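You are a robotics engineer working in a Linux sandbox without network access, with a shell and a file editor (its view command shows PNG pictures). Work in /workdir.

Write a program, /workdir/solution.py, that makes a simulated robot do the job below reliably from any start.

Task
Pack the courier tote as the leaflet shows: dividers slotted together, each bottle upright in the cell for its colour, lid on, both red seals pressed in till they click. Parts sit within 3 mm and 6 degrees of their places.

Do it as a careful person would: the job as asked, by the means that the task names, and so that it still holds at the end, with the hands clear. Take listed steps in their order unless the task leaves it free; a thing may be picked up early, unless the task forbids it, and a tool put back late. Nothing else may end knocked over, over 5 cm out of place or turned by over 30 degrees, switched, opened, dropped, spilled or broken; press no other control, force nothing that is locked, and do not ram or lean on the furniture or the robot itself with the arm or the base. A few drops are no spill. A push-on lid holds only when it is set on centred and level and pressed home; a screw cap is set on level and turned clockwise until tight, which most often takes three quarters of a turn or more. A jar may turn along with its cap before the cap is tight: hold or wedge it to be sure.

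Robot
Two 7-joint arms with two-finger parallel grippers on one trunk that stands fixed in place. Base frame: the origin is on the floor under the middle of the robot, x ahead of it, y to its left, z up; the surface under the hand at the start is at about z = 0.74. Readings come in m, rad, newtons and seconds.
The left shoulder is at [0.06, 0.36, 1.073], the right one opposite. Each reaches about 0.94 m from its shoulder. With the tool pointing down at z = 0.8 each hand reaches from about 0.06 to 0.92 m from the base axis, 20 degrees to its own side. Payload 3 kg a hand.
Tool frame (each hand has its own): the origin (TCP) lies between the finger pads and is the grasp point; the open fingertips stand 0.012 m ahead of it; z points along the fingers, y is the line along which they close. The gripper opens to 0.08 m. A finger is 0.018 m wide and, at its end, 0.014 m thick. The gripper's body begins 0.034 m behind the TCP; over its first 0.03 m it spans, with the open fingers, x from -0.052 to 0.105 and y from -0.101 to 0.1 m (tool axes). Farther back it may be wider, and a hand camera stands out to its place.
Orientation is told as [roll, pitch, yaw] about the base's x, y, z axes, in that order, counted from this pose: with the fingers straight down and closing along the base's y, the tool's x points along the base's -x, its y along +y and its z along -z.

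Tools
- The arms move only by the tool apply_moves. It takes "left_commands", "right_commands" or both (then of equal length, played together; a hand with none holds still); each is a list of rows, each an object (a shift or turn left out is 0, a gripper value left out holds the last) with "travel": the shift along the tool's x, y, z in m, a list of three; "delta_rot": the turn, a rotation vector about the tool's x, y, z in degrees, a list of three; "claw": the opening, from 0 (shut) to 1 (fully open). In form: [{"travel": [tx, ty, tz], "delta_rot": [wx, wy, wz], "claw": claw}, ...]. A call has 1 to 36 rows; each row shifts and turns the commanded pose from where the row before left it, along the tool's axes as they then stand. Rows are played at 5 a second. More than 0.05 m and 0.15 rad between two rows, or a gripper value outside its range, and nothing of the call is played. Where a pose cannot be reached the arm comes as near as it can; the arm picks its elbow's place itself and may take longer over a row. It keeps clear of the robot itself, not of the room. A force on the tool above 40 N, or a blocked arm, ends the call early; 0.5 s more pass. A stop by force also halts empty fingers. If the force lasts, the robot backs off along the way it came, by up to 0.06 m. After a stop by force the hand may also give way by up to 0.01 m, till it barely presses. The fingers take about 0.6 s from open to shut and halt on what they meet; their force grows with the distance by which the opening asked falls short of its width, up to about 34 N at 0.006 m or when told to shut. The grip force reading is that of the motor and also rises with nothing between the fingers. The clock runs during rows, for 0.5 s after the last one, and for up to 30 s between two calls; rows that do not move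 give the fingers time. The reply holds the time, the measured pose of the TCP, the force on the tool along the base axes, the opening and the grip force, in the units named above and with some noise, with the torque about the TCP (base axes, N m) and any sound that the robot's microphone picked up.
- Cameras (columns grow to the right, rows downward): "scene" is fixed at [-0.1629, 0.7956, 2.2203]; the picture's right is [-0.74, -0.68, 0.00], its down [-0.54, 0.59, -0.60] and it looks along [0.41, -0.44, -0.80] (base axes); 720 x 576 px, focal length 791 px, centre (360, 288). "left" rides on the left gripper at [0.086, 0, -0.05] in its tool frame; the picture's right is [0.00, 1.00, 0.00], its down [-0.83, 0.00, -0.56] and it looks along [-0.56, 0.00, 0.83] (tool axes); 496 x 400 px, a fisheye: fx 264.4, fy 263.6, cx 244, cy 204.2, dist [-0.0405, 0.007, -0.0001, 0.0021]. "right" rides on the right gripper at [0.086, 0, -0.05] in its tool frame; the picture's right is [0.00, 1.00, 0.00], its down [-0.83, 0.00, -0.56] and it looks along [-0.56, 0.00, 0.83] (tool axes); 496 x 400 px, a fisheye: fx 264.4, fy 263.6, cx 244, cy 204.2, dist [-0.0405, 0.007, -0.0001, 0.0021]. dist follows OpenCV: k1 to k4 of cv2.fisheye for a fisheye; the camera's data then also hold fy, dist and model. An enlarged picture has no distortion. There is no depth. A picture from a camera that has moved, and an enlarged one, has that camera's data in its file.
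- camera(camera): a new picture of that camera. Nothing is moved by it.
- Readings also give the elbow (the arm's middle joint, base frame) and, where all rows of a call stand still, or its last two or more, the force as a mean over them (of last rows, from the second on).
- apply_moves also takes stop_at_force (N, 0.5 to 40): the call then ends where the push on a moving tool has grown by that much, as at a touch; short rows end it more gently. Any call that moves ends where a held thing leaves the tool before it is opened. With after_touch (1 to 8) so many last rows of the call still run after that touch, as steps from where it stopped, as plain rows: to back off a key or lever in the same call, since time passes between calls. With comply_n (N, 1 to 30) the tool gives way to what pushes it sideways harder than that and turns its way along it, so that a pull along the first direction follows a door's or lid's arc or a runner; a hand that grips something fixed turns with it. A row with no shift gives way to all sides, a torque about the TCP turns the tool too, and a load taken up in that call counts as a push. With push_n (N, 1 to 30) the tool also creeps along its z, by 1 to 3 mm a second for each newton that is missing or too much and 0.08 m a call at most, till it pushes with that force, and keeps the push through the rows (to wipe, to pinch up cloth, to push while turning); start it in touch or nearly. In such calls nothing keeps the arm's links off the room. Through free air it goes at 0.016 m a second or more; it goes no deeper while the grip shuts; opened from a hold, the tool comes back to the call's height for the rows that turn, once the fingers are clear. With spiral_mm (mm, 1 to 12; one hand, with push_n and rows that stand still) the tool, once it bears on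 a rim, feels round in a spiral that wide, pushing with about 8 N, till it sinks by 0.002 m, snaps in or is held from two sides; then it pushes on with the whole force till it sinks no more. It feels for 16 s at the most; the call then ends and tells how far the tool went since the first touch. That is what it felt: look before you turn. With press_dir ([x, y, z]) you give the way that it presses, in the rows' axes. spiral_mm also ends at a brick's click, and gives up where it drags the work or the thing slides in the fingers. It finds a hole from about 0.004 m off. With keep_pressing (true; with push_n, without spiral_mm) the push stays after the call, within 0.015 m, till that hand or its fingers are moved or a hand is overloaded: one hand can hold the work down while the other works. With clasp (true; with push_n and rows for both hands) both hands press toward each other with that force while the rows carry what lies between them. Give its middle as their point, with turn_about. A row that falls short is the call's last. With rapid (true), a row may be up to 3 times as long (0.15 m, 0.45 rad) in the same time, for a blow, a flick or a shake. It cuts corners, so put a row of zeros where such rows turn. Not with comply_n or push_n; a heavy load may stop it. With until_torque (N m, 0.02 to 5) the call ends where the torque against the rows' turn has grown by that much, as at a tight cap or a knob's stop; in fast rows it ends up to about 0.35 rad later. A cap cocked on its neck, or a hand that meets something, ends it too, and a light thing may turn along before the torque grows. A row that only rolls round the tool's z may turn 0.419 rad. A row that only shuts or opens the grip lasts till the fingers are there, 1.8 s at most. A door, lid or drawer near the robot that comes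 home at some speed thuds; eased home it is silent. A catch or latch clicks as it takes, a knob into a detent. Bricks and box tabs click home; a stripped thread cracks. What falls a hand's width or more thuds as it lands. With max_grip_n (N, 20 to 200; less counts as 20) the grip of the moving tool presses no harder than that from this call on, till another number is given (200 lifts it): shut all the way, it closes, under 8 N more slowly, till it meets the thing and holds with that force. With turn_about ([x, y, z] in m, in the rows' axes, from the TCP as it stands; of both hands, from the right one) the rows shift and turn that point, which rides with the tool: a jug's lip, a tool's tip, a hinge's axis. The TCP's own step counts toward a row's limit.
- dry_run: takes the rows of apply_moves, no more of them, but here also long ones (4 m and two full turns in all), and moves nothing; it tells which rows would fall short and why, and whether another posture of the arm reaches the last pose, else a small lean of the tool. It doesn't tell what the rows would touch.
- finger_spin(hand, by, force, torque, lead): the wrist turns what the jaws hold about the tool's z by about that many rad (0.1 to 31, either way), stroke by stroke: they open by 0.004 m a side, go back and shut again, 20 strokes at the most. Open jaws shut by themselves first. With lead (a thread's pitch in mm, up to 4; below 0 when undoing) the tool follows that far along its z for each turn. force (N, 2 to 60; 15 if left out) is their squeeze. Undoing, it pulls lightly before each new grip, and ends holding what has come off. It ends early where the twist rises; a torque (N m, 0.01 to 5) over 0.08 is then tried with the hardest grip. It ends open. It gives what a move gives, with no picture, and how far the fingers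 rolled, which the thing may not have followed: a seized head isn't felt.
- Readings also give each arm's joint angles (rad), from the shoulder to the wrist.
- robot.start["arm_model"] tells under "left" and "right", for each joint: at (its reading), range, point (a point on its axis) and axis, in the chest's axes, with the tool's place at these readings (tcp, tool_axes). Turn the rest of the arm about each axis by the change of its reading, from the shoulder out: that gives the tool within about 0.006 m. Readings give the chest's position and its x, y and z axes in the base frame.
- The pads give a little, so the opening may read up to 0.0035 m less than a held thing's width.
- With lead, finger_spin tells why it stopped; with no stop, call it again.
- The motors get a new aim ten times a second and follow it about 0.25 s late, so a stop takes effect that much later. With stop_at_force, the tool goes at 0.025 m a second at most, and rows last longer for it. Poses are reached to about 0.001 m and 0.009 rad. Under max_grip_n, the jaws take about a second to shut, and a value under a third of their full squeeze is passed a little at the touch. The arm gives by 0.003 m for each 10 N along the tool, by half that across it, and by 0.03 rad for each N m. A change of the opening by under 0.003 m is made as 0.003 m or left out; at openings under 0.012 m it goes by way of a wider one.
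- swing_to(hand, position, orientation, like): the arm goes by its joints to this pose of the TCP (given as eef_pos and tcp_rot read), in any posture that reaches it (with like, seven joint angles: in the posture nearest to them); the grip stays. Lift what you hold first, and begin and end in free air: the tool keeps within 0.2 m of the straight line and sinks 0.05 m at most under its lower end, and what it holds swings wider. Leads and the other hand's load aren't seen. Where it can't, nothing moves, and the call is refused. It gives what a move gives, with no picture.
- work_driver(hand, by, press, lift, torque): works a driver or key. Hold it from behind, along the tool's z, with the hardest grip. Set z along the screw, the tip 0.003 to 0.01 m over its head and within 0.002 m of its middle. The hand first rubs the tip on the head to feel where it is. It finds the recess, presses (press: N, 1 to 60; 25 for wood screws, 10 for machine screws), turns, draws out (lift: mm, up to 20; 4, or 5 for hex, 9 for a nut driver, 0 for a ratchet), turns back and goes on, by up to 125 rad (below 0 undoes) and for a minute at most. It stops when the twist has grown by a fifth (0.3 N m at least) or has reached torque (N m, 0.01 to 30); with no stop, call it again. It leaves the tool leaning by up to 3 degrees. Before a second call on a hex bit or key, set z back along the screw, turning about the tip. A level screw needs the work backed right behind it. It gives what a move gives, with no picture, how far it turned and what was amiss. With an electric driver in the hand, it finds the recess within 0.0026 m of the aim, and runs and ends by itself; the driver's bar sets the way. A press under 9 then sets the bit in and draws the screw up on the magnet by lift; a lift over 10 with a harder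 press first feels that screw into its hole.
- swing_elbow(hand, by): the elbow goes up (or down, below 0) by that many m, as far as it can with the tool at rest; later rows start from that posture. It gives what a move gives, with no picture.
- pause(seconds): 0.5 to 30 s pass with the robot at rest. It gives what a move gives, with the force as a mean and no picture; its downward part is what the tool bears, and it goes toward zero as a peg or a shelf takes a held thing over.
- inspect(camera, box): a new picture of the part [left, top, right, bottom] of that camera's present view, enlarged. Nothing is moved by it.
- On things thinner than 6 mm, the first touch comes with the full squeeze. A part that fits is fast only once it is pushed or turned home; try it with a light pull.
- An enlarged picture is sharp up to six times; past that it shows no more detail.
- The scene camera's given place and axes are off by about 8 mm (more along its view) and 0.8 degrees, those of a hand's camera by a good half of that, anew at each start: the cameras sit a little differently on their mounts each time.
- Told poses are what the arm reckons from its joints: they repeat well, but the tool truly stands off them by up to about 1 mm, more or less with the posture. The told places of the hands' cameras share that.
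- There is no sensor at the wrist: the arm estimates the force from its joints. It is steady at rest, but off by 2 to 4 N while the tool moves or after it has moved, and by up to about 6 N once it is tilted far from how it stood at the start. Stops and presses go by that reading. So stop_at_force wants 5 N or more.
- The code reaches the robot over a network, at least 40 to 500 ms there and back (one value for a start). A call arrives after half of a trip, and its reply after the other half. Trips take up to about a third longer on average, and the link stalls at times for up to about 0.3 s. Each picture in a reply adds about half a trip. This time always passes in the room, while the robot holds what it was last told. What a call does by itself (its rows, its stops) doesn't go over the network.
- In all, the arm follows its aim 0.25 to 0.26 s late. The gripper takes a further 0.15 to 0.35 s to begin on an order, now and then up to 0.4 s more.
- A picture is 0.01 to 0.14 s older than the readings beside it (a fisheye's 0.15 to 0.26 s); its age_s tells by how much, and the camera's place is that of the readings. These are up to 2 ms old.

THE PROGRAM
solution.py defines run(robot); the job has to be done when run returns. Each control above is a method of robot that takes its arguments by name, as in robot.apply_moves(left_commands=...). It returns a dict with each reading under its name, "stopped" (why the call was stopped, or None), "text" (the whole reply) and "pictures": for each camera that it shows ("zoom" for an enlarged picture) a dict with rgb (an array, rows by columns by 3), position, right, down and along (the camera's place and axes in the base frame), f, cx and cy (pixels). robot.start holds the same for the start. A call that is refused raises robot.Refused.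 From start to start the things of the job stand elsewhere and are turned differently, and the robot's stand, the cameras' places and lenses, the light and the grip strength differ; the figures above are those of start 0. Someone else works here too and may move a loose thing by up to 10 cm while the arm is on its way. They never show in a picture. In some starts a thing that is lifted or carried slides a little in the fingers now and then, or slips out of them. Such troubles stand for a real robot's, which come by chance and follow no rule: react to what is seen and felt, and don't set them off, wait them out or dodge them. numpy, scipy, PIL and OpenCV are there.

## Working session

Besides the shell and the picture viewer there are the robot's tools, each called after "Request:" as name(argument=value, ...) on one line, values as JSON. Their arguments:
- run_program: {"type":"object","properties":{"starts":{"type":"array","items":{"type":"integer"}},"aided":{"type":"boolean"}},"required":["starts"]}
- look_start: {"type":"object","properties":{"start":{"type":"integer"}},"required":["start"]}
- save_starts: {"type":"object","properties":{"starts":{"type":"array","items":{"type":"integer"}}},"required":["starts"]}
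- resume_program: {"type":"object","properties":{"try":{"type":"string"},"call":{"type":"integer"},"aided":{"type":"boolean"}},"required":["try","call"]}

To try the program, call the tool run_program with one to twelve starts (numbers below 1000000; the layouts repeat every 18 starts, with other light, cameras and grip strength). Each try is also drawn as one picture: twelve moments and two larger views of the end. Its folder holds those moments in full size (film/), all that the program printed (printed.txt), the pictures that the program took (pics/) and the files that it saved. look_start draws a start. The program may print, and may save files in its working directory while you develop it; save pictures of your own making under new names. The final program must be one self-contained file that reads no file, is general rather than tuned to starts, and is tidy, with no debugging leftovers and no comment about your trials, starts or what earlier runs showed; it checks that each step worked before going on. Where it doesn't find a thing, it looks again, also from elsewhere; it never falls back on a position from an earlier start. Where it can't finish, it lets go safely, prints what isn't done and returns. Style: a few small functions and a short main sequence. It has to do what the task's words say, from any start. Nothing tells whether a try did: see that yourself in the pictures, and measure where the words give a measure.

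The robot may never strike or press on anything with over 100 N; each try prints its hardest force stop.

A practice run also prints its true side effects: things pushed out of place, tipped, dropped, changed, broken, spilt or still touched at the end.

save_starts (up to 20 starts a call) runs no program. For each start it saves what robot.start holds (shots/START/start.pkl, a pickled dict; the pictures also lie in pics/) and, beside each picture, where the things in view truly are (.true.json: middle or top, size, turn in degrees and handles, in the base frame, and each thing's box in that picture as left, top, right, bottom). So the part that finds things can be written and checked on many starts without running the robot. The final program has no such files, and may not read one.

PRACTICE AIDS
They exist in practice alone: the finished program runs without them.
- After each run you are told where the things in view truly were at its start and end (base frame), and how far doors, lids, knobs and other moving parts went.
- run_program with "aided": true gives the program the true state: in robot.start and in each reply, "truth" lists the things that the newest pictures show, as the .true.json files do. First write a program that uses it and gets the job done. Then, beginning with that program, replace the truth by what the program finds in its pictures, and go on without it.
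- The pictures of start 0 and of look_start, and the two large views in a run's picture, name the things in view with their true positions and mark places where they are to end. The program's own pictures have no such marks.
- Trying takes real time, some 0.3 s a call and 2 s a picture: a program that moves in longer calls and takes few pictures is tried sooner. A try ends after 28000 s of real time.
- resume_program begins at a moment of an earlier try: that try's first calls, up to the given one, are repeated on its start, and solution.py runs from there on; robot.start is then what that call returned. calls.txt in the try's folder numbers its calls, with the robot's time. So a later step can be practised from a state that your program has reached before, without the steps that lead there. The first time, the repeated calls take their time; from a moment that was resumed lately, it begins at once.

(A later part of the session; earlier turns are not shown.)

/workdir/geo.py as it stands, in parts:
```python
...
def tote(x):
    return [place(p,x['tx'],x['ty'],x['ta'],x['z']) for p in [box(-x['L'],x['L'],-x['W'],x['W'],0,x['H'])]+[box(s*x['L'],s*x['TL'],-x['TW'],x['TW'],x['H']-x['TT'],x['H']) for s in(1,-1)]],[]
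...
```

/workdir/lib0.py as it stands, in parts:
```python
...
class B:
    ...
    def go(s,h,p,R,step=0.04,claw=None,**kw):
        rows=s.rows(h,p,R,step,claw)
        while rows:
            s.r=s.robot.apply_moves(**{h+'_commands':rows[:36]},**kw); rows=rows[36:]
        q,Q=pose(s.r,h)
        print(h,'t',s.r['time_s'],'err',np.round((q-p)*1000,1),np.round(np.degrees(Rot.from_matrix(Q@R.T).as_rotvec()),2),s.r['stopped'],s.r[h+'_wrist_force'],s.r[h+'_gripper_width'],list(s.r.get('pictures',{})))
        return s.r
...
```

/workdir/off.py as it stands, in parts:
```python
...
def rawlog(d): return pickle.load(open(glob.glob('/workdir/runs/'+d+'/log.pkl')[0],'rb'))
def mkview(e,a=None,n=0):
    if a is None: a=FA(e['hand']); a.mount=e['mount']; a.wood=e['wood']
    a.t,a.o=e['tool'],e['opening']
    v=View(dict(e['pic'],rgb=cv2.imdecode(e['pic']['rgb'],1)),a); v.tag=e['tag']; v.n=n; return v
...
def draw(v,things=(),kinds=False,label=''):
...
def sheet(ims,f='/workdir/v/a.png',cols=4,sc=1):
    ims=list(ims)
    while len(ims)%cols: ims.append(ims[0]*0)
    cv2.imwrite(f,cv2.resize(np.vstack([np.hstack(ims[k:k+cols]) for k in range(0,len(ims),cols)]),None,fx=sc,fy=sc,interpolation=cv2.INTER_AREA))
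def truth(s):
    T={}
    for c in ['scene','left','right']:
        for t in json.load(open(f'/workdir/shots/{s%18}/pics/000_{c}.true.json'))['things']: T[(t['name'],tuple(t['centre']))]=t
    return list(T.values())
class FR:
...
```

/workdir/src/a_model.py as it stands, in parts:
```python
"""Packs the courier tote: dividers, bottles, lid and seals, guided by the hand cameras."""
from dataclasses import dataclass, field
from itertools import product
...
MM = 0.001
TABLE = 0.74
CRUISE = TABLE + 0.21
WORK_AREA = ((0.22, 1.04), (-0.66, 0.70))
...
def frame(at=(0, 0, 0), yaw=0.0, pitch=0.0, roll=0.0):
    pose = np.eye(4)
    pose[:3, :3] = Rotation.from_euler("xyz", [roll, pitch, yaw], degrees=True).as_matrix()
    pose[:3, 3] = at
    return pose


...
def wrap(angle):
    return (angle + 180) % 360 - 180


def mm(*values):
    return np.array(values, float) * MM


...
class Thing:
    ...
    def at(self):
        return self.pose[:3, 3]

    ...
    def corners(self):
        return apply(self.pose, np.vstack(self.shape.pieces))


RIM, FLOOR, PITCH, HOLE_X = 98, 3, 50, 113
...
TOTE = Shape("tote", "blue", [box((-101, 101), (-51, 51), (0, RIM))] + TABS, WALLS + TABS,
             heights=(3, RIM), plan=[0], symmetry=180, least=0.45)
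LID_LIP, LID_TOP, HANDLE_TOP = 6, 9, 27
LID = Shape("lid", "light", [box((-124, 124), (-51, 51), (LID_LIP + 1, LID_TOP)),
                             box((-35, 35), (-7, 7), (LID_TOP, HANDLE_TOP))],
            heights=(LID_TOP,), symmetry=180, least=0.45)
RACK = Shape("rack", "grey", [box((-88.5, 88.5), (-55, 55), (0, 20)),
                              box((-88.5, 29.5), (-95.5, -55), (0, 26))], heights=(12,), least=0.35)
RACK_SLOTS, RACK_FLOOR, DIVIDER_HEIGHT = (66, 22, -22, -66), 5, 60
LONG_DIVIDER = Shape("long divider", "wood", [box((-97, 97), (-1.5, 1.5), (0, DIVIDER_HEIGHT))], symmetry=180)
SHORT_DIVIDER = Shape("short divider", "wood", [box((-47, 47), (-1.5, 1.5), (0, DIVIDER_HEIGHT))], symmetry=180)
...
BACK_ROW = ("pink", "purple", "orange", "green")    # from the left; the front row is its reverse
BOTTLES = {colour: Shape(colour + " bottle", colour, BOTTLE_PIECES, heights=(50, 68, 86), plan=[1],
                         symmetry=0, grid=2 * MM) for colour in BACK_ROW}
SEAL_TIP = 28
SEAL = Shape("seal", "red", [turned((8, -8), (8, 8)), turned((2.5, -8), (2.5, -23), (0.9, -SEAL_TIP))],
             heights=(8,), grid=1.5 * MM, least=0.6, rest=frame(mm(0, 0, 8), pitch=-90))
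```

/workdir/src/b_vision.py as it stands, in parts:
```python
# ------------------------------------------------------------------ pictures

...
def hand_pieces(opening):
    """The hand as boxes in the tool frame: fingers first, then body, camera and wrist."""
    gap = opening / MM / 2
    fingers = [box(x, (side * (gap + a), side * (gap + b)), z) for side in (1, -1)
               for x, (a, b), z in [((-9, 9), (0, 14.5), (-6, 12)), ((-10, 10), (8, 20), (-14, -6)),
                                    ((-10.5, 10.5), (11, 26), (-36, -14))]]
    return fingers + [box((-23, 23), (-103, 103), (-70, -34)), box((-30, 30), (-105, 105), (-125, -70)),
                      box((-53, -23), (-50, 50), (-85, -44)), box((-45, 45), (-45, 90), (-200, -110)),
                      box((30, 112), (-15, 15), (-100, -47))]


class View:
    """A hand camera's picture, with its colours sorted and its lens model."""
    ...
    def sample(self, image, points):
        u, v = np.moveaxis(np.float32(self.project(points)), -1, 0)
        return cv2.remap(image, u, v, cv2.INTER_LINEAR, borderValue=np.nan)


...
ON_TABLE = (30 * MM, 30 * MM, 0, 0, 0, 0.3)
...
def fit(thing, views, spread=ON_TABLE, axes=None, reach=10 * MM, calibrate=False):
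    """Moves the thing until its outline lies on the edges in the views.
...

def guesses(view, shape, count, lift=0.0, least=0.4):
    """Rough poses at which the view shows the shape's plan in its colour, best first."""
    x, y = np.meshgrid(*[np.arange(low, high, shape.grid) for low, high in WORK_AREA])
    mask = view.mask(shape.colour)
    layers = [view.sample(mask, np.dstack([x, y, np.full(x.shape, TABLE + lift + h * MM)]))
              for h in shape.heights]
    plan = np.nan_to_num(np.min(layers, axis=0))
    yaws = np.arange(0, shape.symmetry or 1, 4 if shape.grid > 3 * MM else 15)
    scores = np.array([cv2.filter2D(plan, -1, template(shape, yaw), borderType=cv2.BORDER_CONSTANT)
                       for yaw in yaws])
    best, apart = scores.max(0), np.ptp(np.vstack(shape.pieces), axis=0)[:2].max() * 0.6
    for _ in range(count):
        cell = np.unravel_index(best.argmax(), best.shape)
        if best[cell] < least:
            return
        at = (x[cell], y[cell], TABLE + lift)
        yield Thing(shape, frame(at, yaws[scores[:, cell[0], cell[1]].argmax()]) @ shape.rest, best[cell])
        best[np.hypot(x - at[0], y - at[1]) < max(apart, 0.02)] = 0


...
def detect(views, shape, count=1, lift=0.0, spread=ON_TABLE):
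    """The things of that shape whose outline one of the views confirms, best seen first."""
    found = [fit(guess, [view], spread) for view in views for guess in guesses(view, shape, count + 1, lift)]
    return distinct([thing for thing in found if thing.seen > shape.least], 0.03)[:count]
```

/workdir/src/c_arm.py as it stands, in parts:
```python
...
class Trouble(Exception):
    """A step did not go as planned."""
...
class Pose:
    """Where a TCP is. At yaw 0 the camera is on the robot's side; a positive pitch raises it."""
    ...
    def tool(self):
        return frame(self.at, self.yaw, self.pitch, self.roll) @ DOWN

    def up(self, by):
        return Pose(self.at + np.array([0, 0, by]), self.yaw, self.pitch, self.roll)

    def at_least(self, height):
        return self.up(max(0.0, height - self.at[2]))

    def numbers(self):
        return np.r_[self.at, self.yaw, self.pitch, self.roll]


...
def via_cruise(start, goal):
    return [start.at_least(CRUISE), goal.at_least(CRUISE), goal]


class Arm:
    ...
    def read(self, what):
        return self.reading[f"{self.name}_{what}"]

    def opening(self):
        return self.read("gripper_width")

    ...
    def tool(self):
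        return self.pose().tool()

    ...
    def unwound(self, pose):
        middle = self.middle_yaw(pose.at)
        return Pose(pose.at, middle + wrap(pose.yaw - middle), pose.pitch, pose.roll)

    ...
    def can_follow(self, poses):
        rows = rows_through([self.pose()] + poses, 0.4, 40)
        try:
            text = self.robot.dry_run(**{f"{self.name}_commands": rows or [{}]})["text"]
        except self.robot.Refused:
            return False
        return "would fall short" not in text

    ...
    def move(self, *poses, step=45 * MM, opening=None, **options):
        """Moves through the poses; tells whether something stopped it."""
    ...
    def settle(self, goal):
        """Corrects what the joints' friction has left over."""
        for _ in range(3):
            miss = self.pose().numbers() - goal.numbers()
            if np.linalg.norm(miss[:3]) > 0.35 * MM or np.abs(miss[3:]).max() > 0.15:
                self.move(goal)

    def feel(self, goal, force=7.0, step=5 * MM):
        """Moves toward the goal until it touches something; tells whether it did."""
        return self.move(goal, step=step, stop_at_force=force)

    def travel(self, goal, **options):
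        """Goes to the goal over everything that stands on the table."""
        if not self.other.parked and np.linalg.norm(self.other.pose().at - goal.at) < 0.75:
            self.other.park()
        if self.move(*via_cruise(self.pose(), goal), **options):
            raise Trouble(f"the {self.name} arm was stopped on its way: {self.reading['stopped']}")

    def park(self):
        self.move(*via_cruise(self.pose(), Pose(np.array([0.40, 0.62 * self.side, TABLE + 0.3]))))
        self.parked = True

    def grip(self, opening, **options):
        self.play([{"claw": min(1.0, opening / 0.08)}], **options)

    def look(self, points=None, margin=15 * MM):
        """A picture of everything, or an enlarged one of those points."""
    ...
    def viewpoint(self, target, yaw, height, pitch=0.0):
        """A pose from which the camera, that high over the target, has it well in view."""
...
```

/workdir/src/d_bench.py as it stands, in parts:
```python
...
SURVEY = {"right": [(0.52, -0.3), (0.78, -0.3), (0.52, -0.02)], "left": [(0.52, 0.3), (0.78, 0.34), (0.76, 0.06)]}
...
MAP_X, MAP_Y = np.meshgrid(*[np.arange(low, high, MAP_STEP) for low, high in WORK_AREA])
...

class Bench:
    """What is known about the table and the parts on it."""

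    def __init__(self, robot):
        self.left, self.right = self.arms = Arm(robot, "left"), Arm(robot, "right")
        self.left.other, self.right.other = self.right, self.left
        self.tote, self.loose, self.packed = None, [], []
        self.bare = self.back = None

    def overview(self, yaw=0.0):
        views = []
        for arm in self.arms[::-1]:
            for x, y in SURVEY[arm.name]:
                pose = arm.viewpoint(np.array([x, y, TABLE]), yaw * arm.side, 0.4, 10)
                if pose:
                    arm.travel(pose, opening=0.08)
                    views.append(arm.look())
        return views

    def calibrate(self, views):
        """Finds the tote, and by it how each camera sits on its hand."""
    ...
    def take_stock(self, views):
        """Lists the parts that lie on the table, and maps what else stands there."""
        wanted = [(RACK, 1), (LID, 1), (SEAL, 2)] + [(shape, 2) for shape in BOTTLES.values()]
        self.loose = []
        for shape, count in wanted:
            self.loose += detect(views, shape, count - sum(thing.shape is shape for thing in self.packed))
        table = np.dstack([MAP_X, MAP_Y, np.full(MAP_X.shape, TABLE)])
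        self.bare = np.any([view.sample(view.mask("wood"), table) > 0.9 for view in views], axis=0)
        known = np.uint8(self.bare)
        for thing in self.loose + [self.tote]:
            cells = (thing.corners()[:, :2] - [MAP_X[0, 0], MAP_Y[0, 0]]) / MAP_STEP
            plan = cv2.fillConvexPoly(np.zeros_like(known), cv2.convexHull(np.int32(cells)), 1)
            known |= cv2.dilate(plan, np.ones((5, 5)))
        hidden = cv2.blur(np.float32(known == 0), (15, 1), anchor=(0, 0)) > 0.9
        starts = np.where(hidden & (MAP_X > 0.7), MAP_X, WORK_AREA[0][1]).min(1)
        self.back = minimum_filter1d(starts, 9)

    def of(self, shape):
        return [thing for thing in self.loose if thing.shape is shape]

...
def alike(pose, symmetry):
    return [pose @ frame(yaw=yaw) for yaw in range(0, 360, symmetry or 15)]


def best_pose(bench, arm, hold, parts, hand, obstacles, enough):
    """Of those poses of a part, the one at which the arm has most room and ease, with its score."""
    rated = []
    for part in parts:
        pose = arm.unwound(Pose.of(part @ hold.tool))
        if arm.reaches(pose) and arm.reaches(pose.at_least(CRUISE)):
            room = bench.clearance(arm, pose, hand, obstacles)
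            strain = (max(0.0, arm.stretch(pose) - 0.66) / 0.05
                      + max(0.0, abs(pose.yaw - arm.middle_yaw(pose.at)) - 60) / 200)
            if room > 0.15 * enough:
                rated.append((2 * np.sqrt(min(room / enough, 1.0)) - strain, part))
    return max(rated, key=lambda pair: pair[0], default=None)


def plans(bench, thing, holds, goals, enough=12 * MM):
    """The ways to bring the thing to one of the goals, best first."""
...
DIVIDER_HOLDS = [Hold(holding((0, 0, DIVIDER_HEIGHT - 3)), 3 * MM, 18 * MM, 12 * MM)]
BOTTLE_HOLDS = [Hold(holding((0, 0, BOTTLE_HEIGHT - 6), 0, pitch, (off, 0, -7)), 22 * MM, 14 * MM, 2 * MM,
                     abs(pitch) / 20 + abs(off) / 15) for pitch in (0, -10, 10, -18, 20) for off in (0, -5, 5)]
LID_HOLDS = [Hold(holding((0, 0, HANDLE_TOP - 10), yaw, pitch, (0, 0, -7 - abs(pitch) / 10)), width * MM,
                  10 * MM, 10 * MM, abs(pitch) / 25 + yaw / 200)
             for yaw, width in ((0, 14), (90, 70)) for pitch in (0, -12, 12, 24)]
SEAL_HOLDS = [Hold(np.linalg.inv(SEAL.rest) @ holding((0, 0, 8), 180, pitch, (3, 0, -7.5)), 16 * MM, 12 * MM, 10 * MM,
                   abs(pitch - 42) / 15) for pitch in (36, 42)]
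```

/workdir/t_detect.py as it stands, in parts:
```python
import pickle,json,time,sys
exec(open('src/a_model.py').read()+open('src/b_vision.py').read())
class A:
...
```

View /workdir/v/a.png

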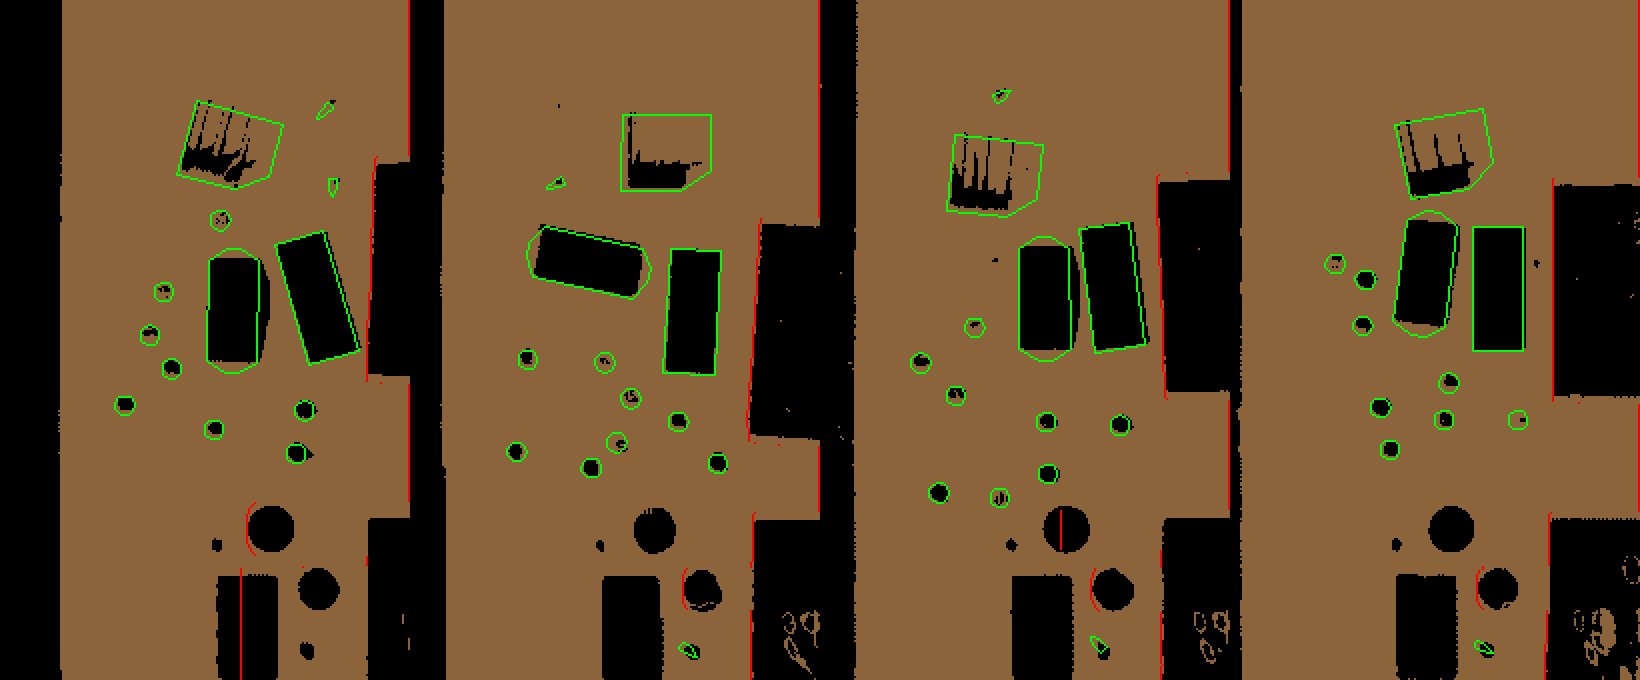

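```bash
cd /workdir; python3 - <<'E'
s=open('src/b_vision.py').read()
a=s.index('def guesses(view'); b=s.index('    yaws = np.arange(0, shape.symmetry')
s=s[:a]+'''def plan_of(view, shape, lift=0.0):
    """A grid over the table, and where on it the view shows the shape's colour at the shape's heights."""
    x, y = np.meshgrid(*[np.arange(low, high, shape.grid) for low, high in WORK_AREA])
    mask = view.mask(shape.colour)
    layers = [view.sample(mask, np.dstack([x, y, np.full(x.shape, TABLE + lift + h * MM)]))
              for h in shape.heights]
    return x, y, np.nan_to_num(np.min(layers, axis=0))


def spots(view, shape):
    """The places of all patches of the shape's colour."""
    x, y, plan = plan_of(view, shape)
    count, labels = cv2.connectedComponents(np.uint8(plan > 0.5))
    return [np.array([x[labels == k].mean(), y[labels == k].mean(), TABLE + shape.heights[0] * MM])
            for k in range(1, count) if (labels == k).sum() > 8]


def guesses(view, shape, count, lift=0.0, least=0.4):
    """Rough poses at which the view shows the shape's plan in its colour, best first."""
    x, y, plan = plan_of(view, shape, lift)
    left, top, width, height = cv2.boundingRect(np.uint8(plan > 0.5))
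    x, y, plan = (grid[max(top - 9, 0):top + height + 9, max(left - 9, 0):left + width + 9] for grid in (x, y, plan))
'''+s[b:]
open('src/b_vision.py','w').write(s)
s=open('src/d_bench.py').read()
s=s.replace("(15, 1), anchor","(26, 1), anchor")
s=s.replace('''    def overview(self, yaw=0.0):
        views = []
        for arm in self.arms[::-1]:
            for x, y in SURVEY[arm.name]:
                pose = arm.viewpoint(np.array([x, y, TABLE]), yaw * arm.side, 0.4, 10)
                if pose:
                    arm.travel(pose, opening=0.08)
                    views.append(arm.look())
        return views
''','''    def overview(self, yaw=0.0):
        """Views from over each part of the table; the arm waits at each."""
        for arm in self.arms[::-1]:
            for x, y in SURVEY[arm.name]:
                pose = arm.viewpoint(np.array([x, y, TABLE]), yaw * arm.side, 0.4, 10)
                if pose:
                    arm.travel(pose, opening=0.08)
                    yield arm.look()
''')
s=s.replace("[(RACK, 1), (LID, 1), (SEAL, 2)]","[(RACK, 1), (LID, 1)]")
s=s.replace('''        table = np.dstack([MAP_X''','''        self.loose += [racked(rack, slot) for rack in self.of(RACK) for slot in self.slots]
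        table = np.dstack([MAP_X''')
s=s.replace("self.tote, self.loose, self.packed = None, [], []","self.tote, self.loose, self.packed, self.slots = None, [], [], list(RACK_SLOTS)")
s=s.replace('''class Bench:''','''def racked(rack, slot):
    shape = LONG_DIVIDER if slot == RACK_SLOTS[0] else SHORT_DIVIDER
    return Thing(shape, rack.pose @ frame(mm(slot, 0, RACK_FLOOR), 90))


class Bench:''')
s=s.replace('''    def of(self''','''    def find_seal(self):
        for view in self.overview():
            for spot in spots(view, SEAL):
                if spot[0] < np.interp(spot[1], MAP_Y[:, 0], self.back):
                    for seal in detect([view.arm.look([spot], 35 * MM)], SEAL):
                        return seal
        raise Trouble("no seal is to be seen")

    def of(self''')
open('src/d_bench.py','w').write(s)
E
cat > src/e_steps.py <<'E'
# ------------------------------------------------------------------ picking and placing

def measure(arm, thing, spread=ON_TABLE):
    """Finds the thing again in a close view; tells how far it is from where it was thought to be."""
    again = fit(Thing(thing.shape, thing.pose.copy()), [arm.look(thing.corners())], spread, reach=8 * MM)
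    note('measure', thing, again)
    if again.seen < thing.shape.least:
        raise Trouble(f"the {thing.shape.name} is not where it was")
    change = again.pose @ np.linalg.inv(thing.pose)
    thing.pose = again.pose
    return change


def choose(bench, things, holds, goals, enough=12 * MM):
    options = [(plan, thing) for thing in things for plan in plans(bench, thing, holds, goals, enough)]
    for plan, thing in sorted(options, key=lambda option: -option[0].score):
        pick, place = plan.pose(plan.start), plan.pose(plan.goal)
        note('plan', plan, thing, pick, place)
        if plan.arm.can_follow(via_cruise(plan.arm.pose(), pick) + via_cruise(pick, place)):
            return plan, thing
    raise Trouble("no hand can bring the part to its place")


def pick(bench, plan, thing, guide=None):
    """Takes the thing, or what stands in the guide, and lifts it."""
    arm, hold, guide = plan.arm, plan.hold, guide or thing
    arm.travel(plan.pose(plan.start).up(0.13 if guide is not thing else 0.07), opening=hold.width + hold.spare)
    plan.start = measure(arm, guide) @ plan.start
    grasp = plan.pose(plan.start)
    if arm.feel(grasp.up(28 * MM), step=10 * MM):
        raise Trouble(f"the hand met something on its way to the {thing.shape.name}")
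    arm.settle(grasp.up(28 * MM))
    if guide is thing:
        plan.start = measure(arm, thing) @ plan.start
        grasp = plan.pose(plan.start)
        arm.settle(grasp.up(28 * MM))
    if arm.feel(grasp.up(3 * MM)) or arm.feel(grasp):
        raise Trouble(f"the hand met something on its way to the {thing.shape.name}")
    arm.grip(0)
    if not -4 * MM < arm.opening() - hold.width < 2 * MM:
        raise Trouble(f"the fingers missed the {thing.shape.name}")
    plan.hold = replace(hold, tool=np.linalg.inv(plan.start) @ arm.tool())
    bench.loose.remove(thing)
    note('gripped', plan, thing)
    if arm.feel(arm.pose().up(25 * MM), force=15) or arm.move(grasp.at_least(CRUISE)):
        raise Trouble(f"the {thing.shape.name} did not come along")
    note('lifted', plan, thing)


def bring(bench, plan, height, look=True):
    """Carries what is held over its place; returns the hand's pose at that place."""
    arm = plan.arm
    arm.travel(plan.pose(plan.goal).up(height))
    if look:
        plan.goal = measure(arm, bench.tote) @ plan.goal
    note('brought', plan)
    return plan.pose(plan.goal)


def lower(arm, goal, stages):
    """Goes down in stages, setting the hand right at each; returns how high it met something."""
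    for height in stages:
        if arm.feel(goal.up(height * MM), step=(5 if height > 5 else 1.5) * MM):
            break
        if height > 2:
            arm.settle(goal.up(height * MM))
    note('lowered', arm, goal)
    return arm.pose().at[2] - goal.at[2]


def let_go(plan):
    arm = plan.arm
    arm.grip(plan.hold.width + plan.hold.slack)
    if arm.feel(arm.pose().up(30 * MM)):
        raise Trouble("the hand caught on something")
    note('released', plan)


def press(arm, top, yaw, force, over=12 * MM, beyond=4 * MM):
    """Presses on a point with the shut fingers; returns how much higher they came to rest."""
    goal = arm.unwound(Pose(top + mm(0, 0, 12), yaw))
    arm.move(goal.up(over + 25 * MM))
    arm.grip(0)
    arm.feel(goal.up(over))
    arm.settle(goal.up(over))
    arm.feel(goal.up(-beyond), force, 1.5 * MM)
    height = arm.pose().at[2] - goal.at[2]
    note('pressed', arm, goal)
    arm.move(goal.up(over + 25 * MM))
    return height


# ------------------------------------------------------------------ the job

def pack_divider(bench, slot, x):
    rack = bench.of(RACK)[0]
    divider = min(bench.loose, key=lambda thing: np.linalg.norm(thing.at - racked(rack, slot).at))
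    seat = frame(mm(x, 0, FLOOR), 0 if divider.shape is LONG_DIVIDER else 90)
    plan, _ = choose(bench, [divider], DIVIDER_HOLDS, alike(bench.tote.pose @ frame(mm(0, 0, 10)) @ seat, 180))
    pick(bench, plan, divider, rack)
    bench.slots.remove(slot)
    goal = bring(bench, plan, 0.14)
    if lower(plan.arm, goal, (92, 56, 0)) > 3 * MM:
        raise Trouble("the divider did not go in")
    let_go(plan)
    divider.pose = bench.tote.pose @ seat
    if press(plan.arm, divider.at + mm(0, 0, DIVIDER_HEIGHT), goal.yaw, 8, 14 * MM) > 2.5 * MM:
        raise Trouble("the divider stands too high")
    bench.packed.append(divider)


def pack_bottle(bench, colour, x, y):
    seat = frame(mm(x, y, FLOOR))
    plan, bottle = choose(bench, bench.of(BOTTLES[colour]), BOTTLE_HOLDS, alike(bench.tote.pose @ seat, 0), 4 * MM)
    pick(bench, plan, bottle)
    goal = bring(bench, plan, 0.13)
    if lower(plan.arm, goal, (100, 24, 4, -3)) > 3 * MM:
        raise Trouble("the bottle did not go in")
    let_go(plan)
    bottle.pose = bench.tote.pose @ seat
    bench.packed.append(bottle)


def close_lid(bench):
    seat = frame(mm(0, 0, RIM - LID_LIP))
    plan, lid = choose(bench, bench.of(LID), LID_HOLDS, alike(bench.tote.pose @ seat, 180))
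    plan.arm.travel(plan.arm.viewpoint(bench.tote.at + mm(0, 0, RIM), plan.pose(plan.goal).yaw, 0.22))
    plan.goal = measure(plan.arm, bench.tote) @ plan.goal
    pick(bench, plan, lid)
    goal = bring(bench, plan, 0.06, False)
    if lower(plan.arm, goal, (12, -3)) > 2.5 * MM:
        raise Trouble("the lid did not go on")
    let_go(plan)
    lid.pose = bench.tote.pose @ seat
    bench.packed.append(lid)


def press_seal(bench, x):
    seal = bench.find_seal()
    bench.loose.append(seal)
    hole = bench.tote.pose @ frame(mm(x, 0, RIM - LID_LIP + LID_TOP))
    plan, _ = choose(bench, [seal], SEAL_HOLDS, alike(hole @ frame(mm(0, 0, SEAL_TIP - 12)), 0), 6 * MM)
    pick(bench, plan, seal)
    goal = bring(bench, plan, 0.04, False)
    if lower(plan.arm, goal, (16, 0)) > 4 * MM:
        raise Trouble("the seal did not go in")
    let_go(plan)
    plan.arm.move(plan.arm.pose().at_least(CRUISE))
    press(plan.arm, hole[:3, 3] + mm(0, 0, 16), goal.yaw, 30, 14 * MM, 10 * MM)


def run(robot):
    bench = Bench(robot)
    views = list(bench.overview())
    bench.calibrate(views)
    bench.take_stock(views)
    if np.sin(np.radians(bench.tote.yaw)) < 0:
        bench.tote.pose = bench.tote.pose @ frame(yaw=180)
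    steps = [(pack_divider, slot, x) for slot, x in zip(RACK_SLOTS, (0, -PITCH, 0, PITCH))]
    steps += [(pack_bottle, colour, row * (1.5 - k) * PITCH, -row * PITCH / 2)
              for row, order in ((1, range(4)), (-1, range(3, -1, -1))) for k in order for colour in [BACK_ROW[k]]]
    steps += [(close_lid,), (press_seal, HOLE_X), (press_seal, -HOLE_X)]
    for step, *arguments in steps:
        for attempt in range(3):
            try:
                note('step', step.__name__, arguments)
                step(bench, *arguments)
                break
            except Trouble as trouble:
                print(step.__name__, arguments, trouble)
                note('trouble', bench)
                if 'not where' not in str(trouble) or any(a.read('gripper_force') > 10 and a.opening() > 0.001 for a in bench.arms):
                    return
                bench.take_stock(list(bench.overview()))
    for arm in bench.arms:
        arm.park()
    print('done')
E
sed -i 's/from dataclasses import dataclass, field/from dataclasses import dataclass, field, replace/' src/a_model.py
cat > src/dev.py <<'E'

# ---- development only
import pickle as _pk, time as _tm, re as _re
_LOG = []; _TR = open('trace.txt', 'w'); _S = dict(t=0, truth=[], n=0, tag='survey')
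def _w(*a): print('%6.1f' % _S['t'], *a, file=_TR, flush=True)
def _r(v, k=1000, d=1): return np.round(np.asarray(v, float) * k, d).tolist()
def _p(p): return '%s y%.1f p%.1f r%.1f' % (_r(p.at), p.yaw, p.pitch, p.roll)
_vinit = View.__init__
def _vlog(self, picture, arm):
    _vinit(self, picture, arm)
    self.n = len(_LOG)
    _LOG.append(dict(pic=dict(picture, rgb=cv2.imencode('.png', picture['rgb'])[1]), hand=arm.name, tool=arm.tool(), opening=arm.opening(), mount=arm.mount.copy(), wood=arm.wood, t=_S['t'], tag=_S['tag'], truth=_S['truth']))
View.__init__ = _vlog
def _near(at, name=None):
    c = [t for t in _S['truth'] if name is None or name in t['name']]
    if not c: return ''
    t = min(c, key=lambda t: np.linalg.norm(np.subtract(t['centre'], at)))
    return 'TRUE %s %s yaw %s tilt %s z %s' % (t['name'], _r(t['centre'], d=0), t.get('yaw'), t.get('tilt'), t.get('foot_top_z'))
def note(kind, *a):
    if kind == 'step': _S['tag'] = '%s%s' % a; _w('=====', *a)
    elif kind == 'measure': _w('measure #%d' % (len(_LOG) - 1), a[0].shape.name, _r(a[1].at), 'yaw %.2f' % a[1].yaw, 'moved', _r(a[1].at - a[0].at), '%.2f' % wrap(a[1].yaw - a[0].yaw), 'seen %.2f' % a[1].seen, _near(a[1].at, a[0].shape.name))
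    elif kind == 'plan': _w('plan', a[0].arm.name, a[1].shape.name, 'score %.2f' % a[0].score, _p(a[2]), '->', _p(a[3]))
    elif kind in ('gripped', 'lifted', 'brought', 'released'):
        plan = a[0]; arm = plan.arm
        if len(a) > 1: _S['held'] = a[1]
        th = _S['held']; v = arm.look(); part = arm.tool() @ np.linalg.inv(plan.hold.tool)
        c = Thing(th.shape, part).corners(); mid = (c.min(0) + c.max(0)) / 2
        _w(kind, '#%d' % v.n, _p(arm.pose()), 'w %.1f' % (arm.opening() * 1000), 'expect', _r(mid), 'top %.1f' % (c[:, 2].max() * 1000), _near(mid, th.shape.name))
    elif kind in ('lowered', 'pressed'): _w(kind, 'off', _r(a[0].pose().at - a[1].at), _r(a[0].pose().numbers()[3:] - a[1].numbers()[3:], 1, 2), 'F', _r(a[0].read('wrist_force'), 1))
    elif kind == 'trouble':
        for arm in a[0].arms: arm.look()
    else: _w(kind, *a)
class _Spy:
    def __init__(s, robot): s.robot = robot; s.start = robot.start; s.Refused = robot.Refused
    def __getattr__(s, name):
        def call(**k):
            r = getattr(s.robot, name)(**k); _S['n'] += 1
            _S['t'] = r.get('time_s', _S['t'])
            if r.get('truth') and r.get('pictures'): _S['truth'] = r['truth']['things'] if isinstance(r['truth'], dict) else r['truth']
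            snd = [l for l in r['text'].split('\n') if _re.search('sound|hear|click|thud|micro', l)]
            if r.get('stopped') or snd: _w('  call %d' % _S['n'], name, 'stopped:', r.get('stopped'), snd)
            return r
        return call
_run = run
def run(robot):
    t0 = _tm.process_time()
    try:
        _run(_Spy(robot))
    finally:
        _pk.dump(_LOG, open('log.pkl', 'wb')); print('sim %.0f s, cpu %.0f s, %d calls, %d views' % (_S['t'], _tm.process_time() - t0, _S['n'], len(_LOG)))
E
cat > mk.sh <<'E'
cd /workdir; cat src/a_model.py src/b_vision.py src/c_arm.py src/d_bench.py src/e_steps.py src/dev.py > solution.py; python3 -m py_compile solution.py
E
sh mk.sh
cat > t8.py <<'E'
from off import *
def bench_of(s):
    b=Bench(FR(s)); T=truth(s); b.back=np.full(len(MAP_Y),1.04)
    for t in T:
        c=np.r_[t['centre'][:2],TABLE]; n=t['name']
        if n=='courier tote': b.tote=Thing(TOTE,frame(c,t['yaw']))
        if n=='tote lid': b.loose.append(Thing(LID,frame(c,t['yaw'])))
        if n.endswith('bottle') and n.split()[0] in BOTTLES: b.loose.append(Thing(BOTTLES[n.split()[0]],frame(c)))
    return b
if __name__=='__main__':
  for s in (7,12):
    b=bench_of(s); t0=time.time()
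    for x,y in((75,25),(25,25),(-75,-25)):
        ps=plans(b,b.of(BOTTLES['pink'])[0],BOTTLE_HOLDS,alike(b.tote.pose@frame(mm(x,y,FLOOR)),0),4*MM)
        for p in ps[:2]: print(s,x,y,p.arm.name,round(p.score,2),np.round(p.pose(p.start).numbers(),3),np.round(p.pose(p.goal).numbers(),3),round(p.hold.cost,2))
    print(time.time()-t0)
E
python3 t8.py
```

```text
7 75 25 right 1.46 [ 0.46  -0.289  0.826 -0.    20.     0.   ] [ 6.53e-01 -6.60e-02  8.29e-01  1.39e+02  2.00e+01  0.00e+00] 1.33
7 75 25 left 1.1 [   0.446   -0.291    0.826 -165.      20.       0.   ] [ 6.53e-01 -6.60e-02  8.29e-01 -2.21e+02  2.00e+01  0.00e+00] 1.33
7 25 25 right 4.0 [ 0.453 -0.289  0.828  0.     0.     0.   ] [ 0.655 -0.021  0.831 19.     0.     0.   ] 0.0
7 25 25 left 3.73 [   0.453   -0.289    0.828 -150.       0.       0.   ] [  0.655  -0.021   0.831 -11.      0.      0.   ] 0.0
7 -75 -25 left 1.5 [   0.446   -0.291    0.826 -165.      20.       0.   ] [  0.603   0.07    0.829 -41.     20.      0.   ] 1.33
7 -75 -25 right 1.18 [ 0.46  -0.289  0.826 -0.    20.     0.   ] [  0.603   0.07    0.829 -41.     20.      0.   ] 1.33
3.137547254562378
12 75 25 right 1.1 [ 0.631 -0.08   0.826 15.    20.     0.   ] [ 6.94e-01  8.00e-02  8.29e-01  1.32e+02  2.00e+01 -0.00e+00] 1.33
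12 25 25 left 4.0 [ 6.24e-01 -8.20e-02  8.28e-01 -1.35e+02  0.00e+00  0.00e+00] [  0.702   0.125   0.831 -18.      0.      0.   ] 0.0
12 25 25 left 3.67 [ 6.28e-01 -7.80e-02  8.28e-01 -1.35e+02  0.00e+00  0.00e+00] [  0.697   0.126   0.831 -18.      0.      0.   ] 0.33
12 -75 -25 left 1.5 [ 6.19e-01 -8.70e-02  8.26e-01 -1.35e+02  2.00e+01  0.00e+00] [  0.662   0.222   0.829 -48.     20.     -0.   ] 1.33
2.9077088832855225
```

```bash
cd /workdir; sed -i 's/((-9, 9), (0, 14.5), (-6, 12)), ((-10, 10), (8, 20), (-14, -6))/((-9, 9), (0, 14.5), (-8, 12)), ((-10, 10), (8, 20), (-14, -8))/' src/b_vision.py
sed -i 's/(off, 0, -7))/(off, 0, -8))/; s/rated.append((2 \* np.sqrt(min(room \/ enough, 1.0)) - strain, part))/rated.append((2 * np.sqrt(min(room \/ enough, 1.0)) + 10 * min(room, 0.02) - strain, part))/' src/d_bench.py; python3 t8.py; sh mk.sh
```

```text
7 75 25 right 3.24 [ 0.458 -0.289  0.829  0.     0.     0.   ] [ 6.54e-01 -6.80e-02  8.32e-01  1.39e+02  0.00e+00  0.00e+00] 0.33
7 75 25 left 3.14 [  0.45   -0.285   0.829 -60.      0.      0.   ] [  0.654  -0.068   0.832 -41.      0.      0.   ] 0.33
7 25 25 right 4.29 [ 0.453 -0.289  0.829  0.     0.     0.   ] [ 0.655 -0.021  0.832  4.     0.     0.   ] 0.0
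7 25 25 left 4.01 [   0.453   -0.289    0.829 -150.       0.       0.   ] [  0.655  -0.021   0.832 -11.      0.      0.   ] 0.0
7 -75 -25 right 3.28 [ 0.448 -0.289  0.829 -0.     0.     0.   ] [6.02e-01 7.20e-02 8.32e-01 1.39e+02 0.00e+00 0.00e+00] 0.33
7 -75 -25 left 3.06 [   0.448   -0.29     0.829 -165.       0.       0.   ] [  0.602   0.072   0.832 -41.      0.      0.   ] 0.33
3.1259853839874268
12 75 25 left 3.28 [ 6.28e-01 -7.80e-02  8.29e-01 -1.35e+02  0.00e+00  0.00e+00] [  0.696   0.079   0.832 -48.      0.      0.   ] 0.33
12 75 25 right 2.78 [ 0.629 -0.081  0.829 15.     0.     0.   ] [6.96e-01 7.90e-02 8.32e-01 1.32e+02 0.00e+00 0.00e+00] 0.33
12 25 25 left 4.33 [ 6.24e-01 -8.20e-02  8.29e-01 -1.35e+02  0.00e+00  0.00e+00] [ 0.702  0.125  0.832 -3.     0.     0.   ] 0.0
12 25 25 left 4.05 [ 6.28e-01 -7.80e-02  8.29e-01 -1.35e+02  0.00e+00  0.00e+00] [ 0.697  0.125  0.832 -3.     0.     0.   ] 0.33
12 -75 -25 left 3.28 [ 6.20e-01 -8.60e-02  8.29e-01 -1.35e+02  0.00e+00  0.00e+00] [  0.66    0.223   0.832 -48.      0.      0.   ] 0.33
12 -75 -25 left 2.6 [ 6.20e-01 -8.60e-02  8.28e-01 -1.35e+02  1.00e+01  0.00e+00] [  0.661   0.223   0.831 -48.     10.      0.   ] 0.83
2.879608154296875
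```

Request:
run_program(starts=[7,0,4], aided=true)

```text
start 7: the program ran to its end; ended at 139 s after 75 calls; force stops 0; side effects: none; picture: runs/007_start7/film.png
truly, at the start (base frame, m): courier tote middle [0.628, 0.002, 0.789], turned -86.0 degrees; long divider middle [0.675, 0.276, 0.775], turned -89.0 degrees; short divider middle [0.543, 0.273, 0.775], turned -89.0 degrees; short divider middle [0.587, 0.274, 0.775], turned -89.0 degrees; short divider middle [0.631, 0.275, 0.775], turned -89.0 degrees; green bottle middle [0.512, -0.15, 0.783], turned 91.0 degrees; green bottle middle [0.425, -0.113, 0.783], turned -95.0 degrees; orange bottle middle [0.678, -0.222, 0.783], turned -83.0 degrees; orange bottle middle [0.442, 0.018, 0.783], turned 90.0 degrees; purple bottle middle [0.603, -0.35, 0.783], turned 177.0 degrees; purple bottle middle [0.504, -0.433, 0.783], turned -103.0 degrees; pink bottle middle [0.453, -0.289, 0.783], turned -106.0 degrees; pink bottle middle [0.531, 0.018, 0.783], turned 3.0 degrees; tote lid middle [0.755, 0.02, 0.753], turned -90.0 degrees; red seal middle [0.757, 0.257, 0.748], turned 134.0 degrees; red seal middle [0.444, 0.158, 0.748], turned -140.0 degrees
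truly, at the end (base frame, m): courier tote middle [0.628, 0.002, 0.789], turned -86.0 degrees; long divider middle [0.628, 0.001, 0.774], turned -86.0 degrees; short divider middle [0.543, 0.273, 0.775], turned -89.0 degrees; short divider middle [0.587, 0.274, 0.775], turned -89.0 degrees; short divider middle [0.631, 0.275, 0.775], turned -89.0 degrees; green bottle middle [0.512, -0.15, 0.783], turned 91.0 degrees; green bottle middle [0.425, -0.113, 0.783], turned -95.0 degrees; orange bottle middle [0.678, -0.222, 0.783], turned -83.0 degrees; orange bottle middle [0.442, 0.018, 0.783], turned 90.0 degrees; purple bottle middle [0.603, -0.35, 0.783], turned 177.0 degrees; purple bottle middle [0.504, -0.433, 0.783], turned -103.0 degrees; pink bottle middle [0.453, -0.289, 0.783], turned -106.0 degrees; pink bottle middle [0.531, 0.018, 0.783], turned 3.0 degrees; tote lid middle [0.755, 0.02, 0.753], turned -90.0 degrees; red seal middle [0.757, 0.257, 0.748], turned 134.0 degrees; red seal middle [0.444, 0.158, 0.748], turned -140.0 degrees
pack_divider [22, -50] no hand can bring the part to its place
sim 138 s, cpu 9 s, 75 calls, 24 views

start 0: the program ran to its end; ended at 150 s after 76 calls; force stops 0; side effects: none; picture: runs/007_start0/film.png
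truly, at the start (base frame, m): courier tote middle [0.504, 0.057, 0.789], turned 124.0 degrees; long divider middle [0.7, 0.357, 0.775], turned -91.0 degrees; short divider middle [0.568, 0.359, 0.775], turned -91.0 degrees; short divider middle [0.612, 0.358, 0.775], turned -91.0 degrees; short divider middle [0.656, 0.358, 0.775], turned -91.0 degrees; green bottle middle [0.761, -0.162, 0.783], turned -43.0 degrees; green bottle middle [0.687, -0.119, 0.783], turned 79.0 degrees; orange bottle middle [0.46, -0.137, 0.783], turned 110.0 degrees; orange bottle middle [0.611, -0.15, 0.783], turned 118.0 degrees; purple bottle middle [0.537, -0.293, 0.783], turned 177.0 degrees; purple bottle middle [0.681, -0.052, 0.783], turned 117.0 degrees; pink bottle middle [0.645, -0.225, 0.783], turned 145.0 degrees; pink bottle middle [0.538, -0.195, 0.783], turned 147.0 degrees; tote lid middle [0.755, 0.12, 0.753], turned -90.0 degrees; red seal middle [0.742, 0.415, 0.748], turned -89.0 degrees; red seal middle [0.482, 0.365, 0.748], turned 134.0 degrees
truly, at the end (base frame, m): courier tote middle [0.505, 0.058, 0.789], turned 124.0 degrees; long divider middle [0.505, 0.057, 0.774], turned -56.0 degrees; short divider middle [0.568, 0.359, 0.775], turned -91.0 degrees; short divider middle [0.612, 0.358, 0.775], turned -91.0 degrees; short divider middle [0.656, 0.358, 0.775], turned -91.0 degrees; green bottle middle [0.761, -0.162, 0.783], turned -43.0 degrees; green bottle middle [0.687, -0.119, 0.783], turned 79.0 degrees; orange bottle middle [0.46, -0.137, 0.783], turned 110.0 degrees; orange bottle middle [0.611, -0.15, 0.783], turned 118.0 degrees; purple bottle middle [0.537, -0.293, 0.783], turned 177.0 degrees; purple bottle middle [0.681, -0.052,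 0.783], turned 117.0 degrees; pink bottle middle [0.645, -0.225, 0.783], turned 145.0 degrees; pink bottle middle [0.538, -0.195, 0.783], turned 147.0 degrees; tote lid middle [0.755, 0.12, 0.753], turned -90.0 degrees; red seal middle [0.742, 0.415, 0.748], turned -89.0 degrees; red seal middle [0.482, 0.365, 0.748], turned 134.0 degrees
pack_divider [22, -50] no hand can bring the part to its place
sim 149 s, cpu 9 s, 76 calls, 24 views

start 4: the program ran to its end; ended at 142 s after 76 calls; force stops 0; side effects: none; picture: runs/007_start4/film.png
truly, at the start (base frame, m): courier tote middle [0.535, -0.002, 0.789], turned 69.0 degrees; long divider middle [0.741, 0.245, 0.775], turned -90.0 degrees; short divider middle [0.609, 0.245, 0.775], turned -90.0 degrees; short divider middle [0.653, 0.245, 0.775], turned -90.0 degrees; short divider middle [0.697, 0.245, 0.775], turned -90.0 degrees; green bottle middle [0.722, -0.17, 0.783], turned -106.0 degrees; green bottle middle [0.788, -0.332, 0.783], turned 65.0 degrees; orange bottle middle [0.553, -0.352, 0.783], turned -172.0 degrees; orange bottle middle [0.775, -0.266, 0.783], turned -120.0 degrees; purple bottle middle [0.546, -0.445, 0.783], turned -22.0 degrees; purple bottle middle [0.594, -0.274, 0.783], turned -172.0 degrees; pink bottle middle [0.675, -0.399, 0.783], turned -44.0 degrees; pink bottle middle [0.603, -0.189, 0.783], turned -82.0 degrees; tote lid middle [0.826, -0.029, 0.753], turned -87.0 degrees; red seal middle [0.676, 0.346, 0.748], turned -40.0 degrees; red seal middle [0.68, -0.052, 0.748], turned 5.0 degrees
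truly, at the end (base frame, m): courier tote middle [0.536, -0.002, 0.789], turned 69.0 degrees; long divider middle [0.536, -0.002, 0.774], turned -111.0 degrees; short divider middle [0.609, 0.245, 0.775], turned -90.0 degrees; short divider middle [0.653, 0.245, 0.775], turned -90.0 degrees; short divider middle [0.697, 0.245, 0.775], turned -90.0 degrees; green bottle middle [0.722, -0.17, 0.783], turned -106.0 degrees; green bottle middle [0.788, -0.332, 0.783], turned 65.0 degrees; orange bottle middle [0.553, -0.352, 0.783], turned -172.0 degrees; orange bottle middle [0.775, -0.266, 0.783], turned -120.0 degrees; purple bottle middle [0.546, -0.445, 0.783], turned -22.0 degrees; purple bottle middle [0.594, -0.274, 0.783], turned -172.0 degrees; pink bottle middle [0.675, -0.399, 0.783], turned -44.0 degrees; pink bottle middle [0.603, -0.189, 0.783], turned -82.0 degrees; tote lid middle [0.826, -0.029, 0.753], turned -87.0 degrees; red seal middle [0.676, 0.346, 0.748], turned -40.0 degrees; red seal middle [0.68, -0.052, 0.748], turned 5.0 degrees
pack_divider [22, -50] no hand can bring the part to its place
sim 142 s, cpu 9 s, 76 calls, 24 views
```

```bash
cd /workdir; cat runs/007_start7/trace.txt runs/007_start0/trace.txt; cat > show.py <<'E'
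from off import *
# python3 show.py run cols scale n...
L=rawlog(sys.argv[1]); sheet([draw(mkview(L[int(n)],n=int(n))) for n in sys.argv[4:]],cols=int(sys.argv[2]),sc=float(sys.argv[3]))
E
python3 show.py 007_start7 4 0.8 16 17 18 19 20 21 22 23
```

```text
  68.4 ===== pack_divider [66, 0]
  68.4 plan left long divider score 4.33 [675.2, 276.0, 802.0] y-88.6 p0.0 r0.0 -> [628.7, 1.9, 810.0] y-86.0 p0.0 r0.0
  77.1 measure #16 rack [608.7, 274.2, 740.0] yaw 1.41 moved [-0.5, -0.2, 0.0] 0.02 seen 0.67 
  90.2 gripped #17 [674.1, 275.3, 802.0] y-88.6 p0.0 r0.1 w 2.7 expect [674.7, 275.8, 775.0] top 805.0 TRUE long divider [674.0, 276.0, 775.0] yaw -89.0 tilt 0 z [0.745, 0.805]
  94.5 lifted #18 [674.1, 275.1, 950.2] y-88.6 p0.0 r0.1 w 2.7 expect [674.7, 275.6, 923.2] top 953.2 TRUE long divider [674.0, 275.0, 923.0] yaw -89.0 tilt 0 z [0.893, 0.953]
  97.3 measure #19 tote [628.5, 1.4, 740.0] yaw 94.02 moved [-0.1, -0.5, 0.0] 0.04 seen 0.90 TRUE courier tote [628.0, 2.0, 789.0] yaw -86.0 tilt 0 z [0.74, 0.838]
  97.3 brought #20 [629.1, 1.4, 950.4] y-86.1 p-0.2 r0.1 w 2.7 expect [629.7, 1.8, 923.4] top 953.8 TRUE long divider [629.0, 2.0, 923.0] yaw -86.0 tilt 0 z [0.893, 0.954]
 121.2 lowered off [0.3, -0.5, -0.3] [-0.09, 0.0, -0.06] F [0.9, 0.8, 0.9]
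 124.8 released #21 [628.3, 1.1, 839.0] y-86.1 p0.0 r0.0 w 14.7 expect [628.8, 1.6, 812.0] top 842.0 TRUE long divider [628.0, 1.0, 774.0] yaw -86.0 tilt 0 z [0.744, 0.804]
 137.2   call 72 apply_moves stopped: stopped in row 14 (left hand): the force on the tool changed by as much as was asked; the commanded pose now lies on the row's line, as far along as the tool got []
 137.2 pressed off [0.7, -0.5, 1.2] [-0.14, 0.0, 0.0] F [1.1, 1.1, 0.8]
 138.5 ===== pack_divider [22, -50]
  72.5 ===== pack_divider [66, 0]
  72.5 plan left long divider score 4.33 [699.3, 356.0, 802.0] y-91.0 p0.0 r0.0 -> [504.0, 57.1, 810.0] y-55.6 p0.0 r0.0
  82.2 measure #16 rack [633.4, 357.7, 740.0] yaw -0.97 moved [0.1, 0.5, 0.0] 0.06 seen 0.71 
  97.1 gripped #17 [699.5, 356.7, 802.3] y-90.8 p-0.2 r0.4 w 2.7 expect [699.4, 356.6, 775.0] top 805.0 TRUE long divider [700.0, 357.0, 775.0] yaw -91.0 tilt 0 z [0.745, 0.805]
 101.7 lifted #18 [699.4, 356.9, 950.7] y-90.8 p-0.1 r-0.1 w 2.7 expect [699.0, 356.8, 923.4] top 953.5 TRUE long divider [699.0, 357.0, 923.0] yaw -91.0 tilt 0 z [0.893, 0.953]
 105.1 measure #19 tote [504.3, 57.4, 740.0] yaw 124.35 moved [0.3, 0.3, 0.0] -0.01 seen 0.93 TRUE courier tote [504.0, 57.0, 789.0] yaw 124.0 tilt 0 z [0.74, 0.838]
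 105.1 brought #20 [503.0, 57.5, 949.2] y-55.6 p0.1 r0.5 w 2.7 expect [502.9, 57.5, 921.9] top 952.4 TRUE long divider [503.0, 58.0, 922.0] yaw -56.0 tilt 1 z [0.891, 0.952]
 130.2 lowered off [0.1, -0.1, -0.2] [-0.31, 0.06, -0.0] F [-0.8, 0.5, 0.8]
 134.3 released #21 [504.0, 57.0, 840.0] y-55.8 p-0.1 r0.4 w 14.6 expect [504.0, 56.9, 812.7] top 842.8 TRUE long divider [505.0, 58.0, 774.0] yaw -56.0 tilt 0 z [0.744, 0.804]
 147.2   call 73 apply_moves stopped: stopped in row 12 (left hand): the force on the tool changed by as much as was asked; the commanded pose now lies on the row's line, as far along as the tool got []
 147.2 pressed off [0.7, -0.1, 1.4] [0.09, -0.29, -0.29] F [-1.6, 0.5, 1.2]
 148.6 ===== pack_divider [22, -50]
```

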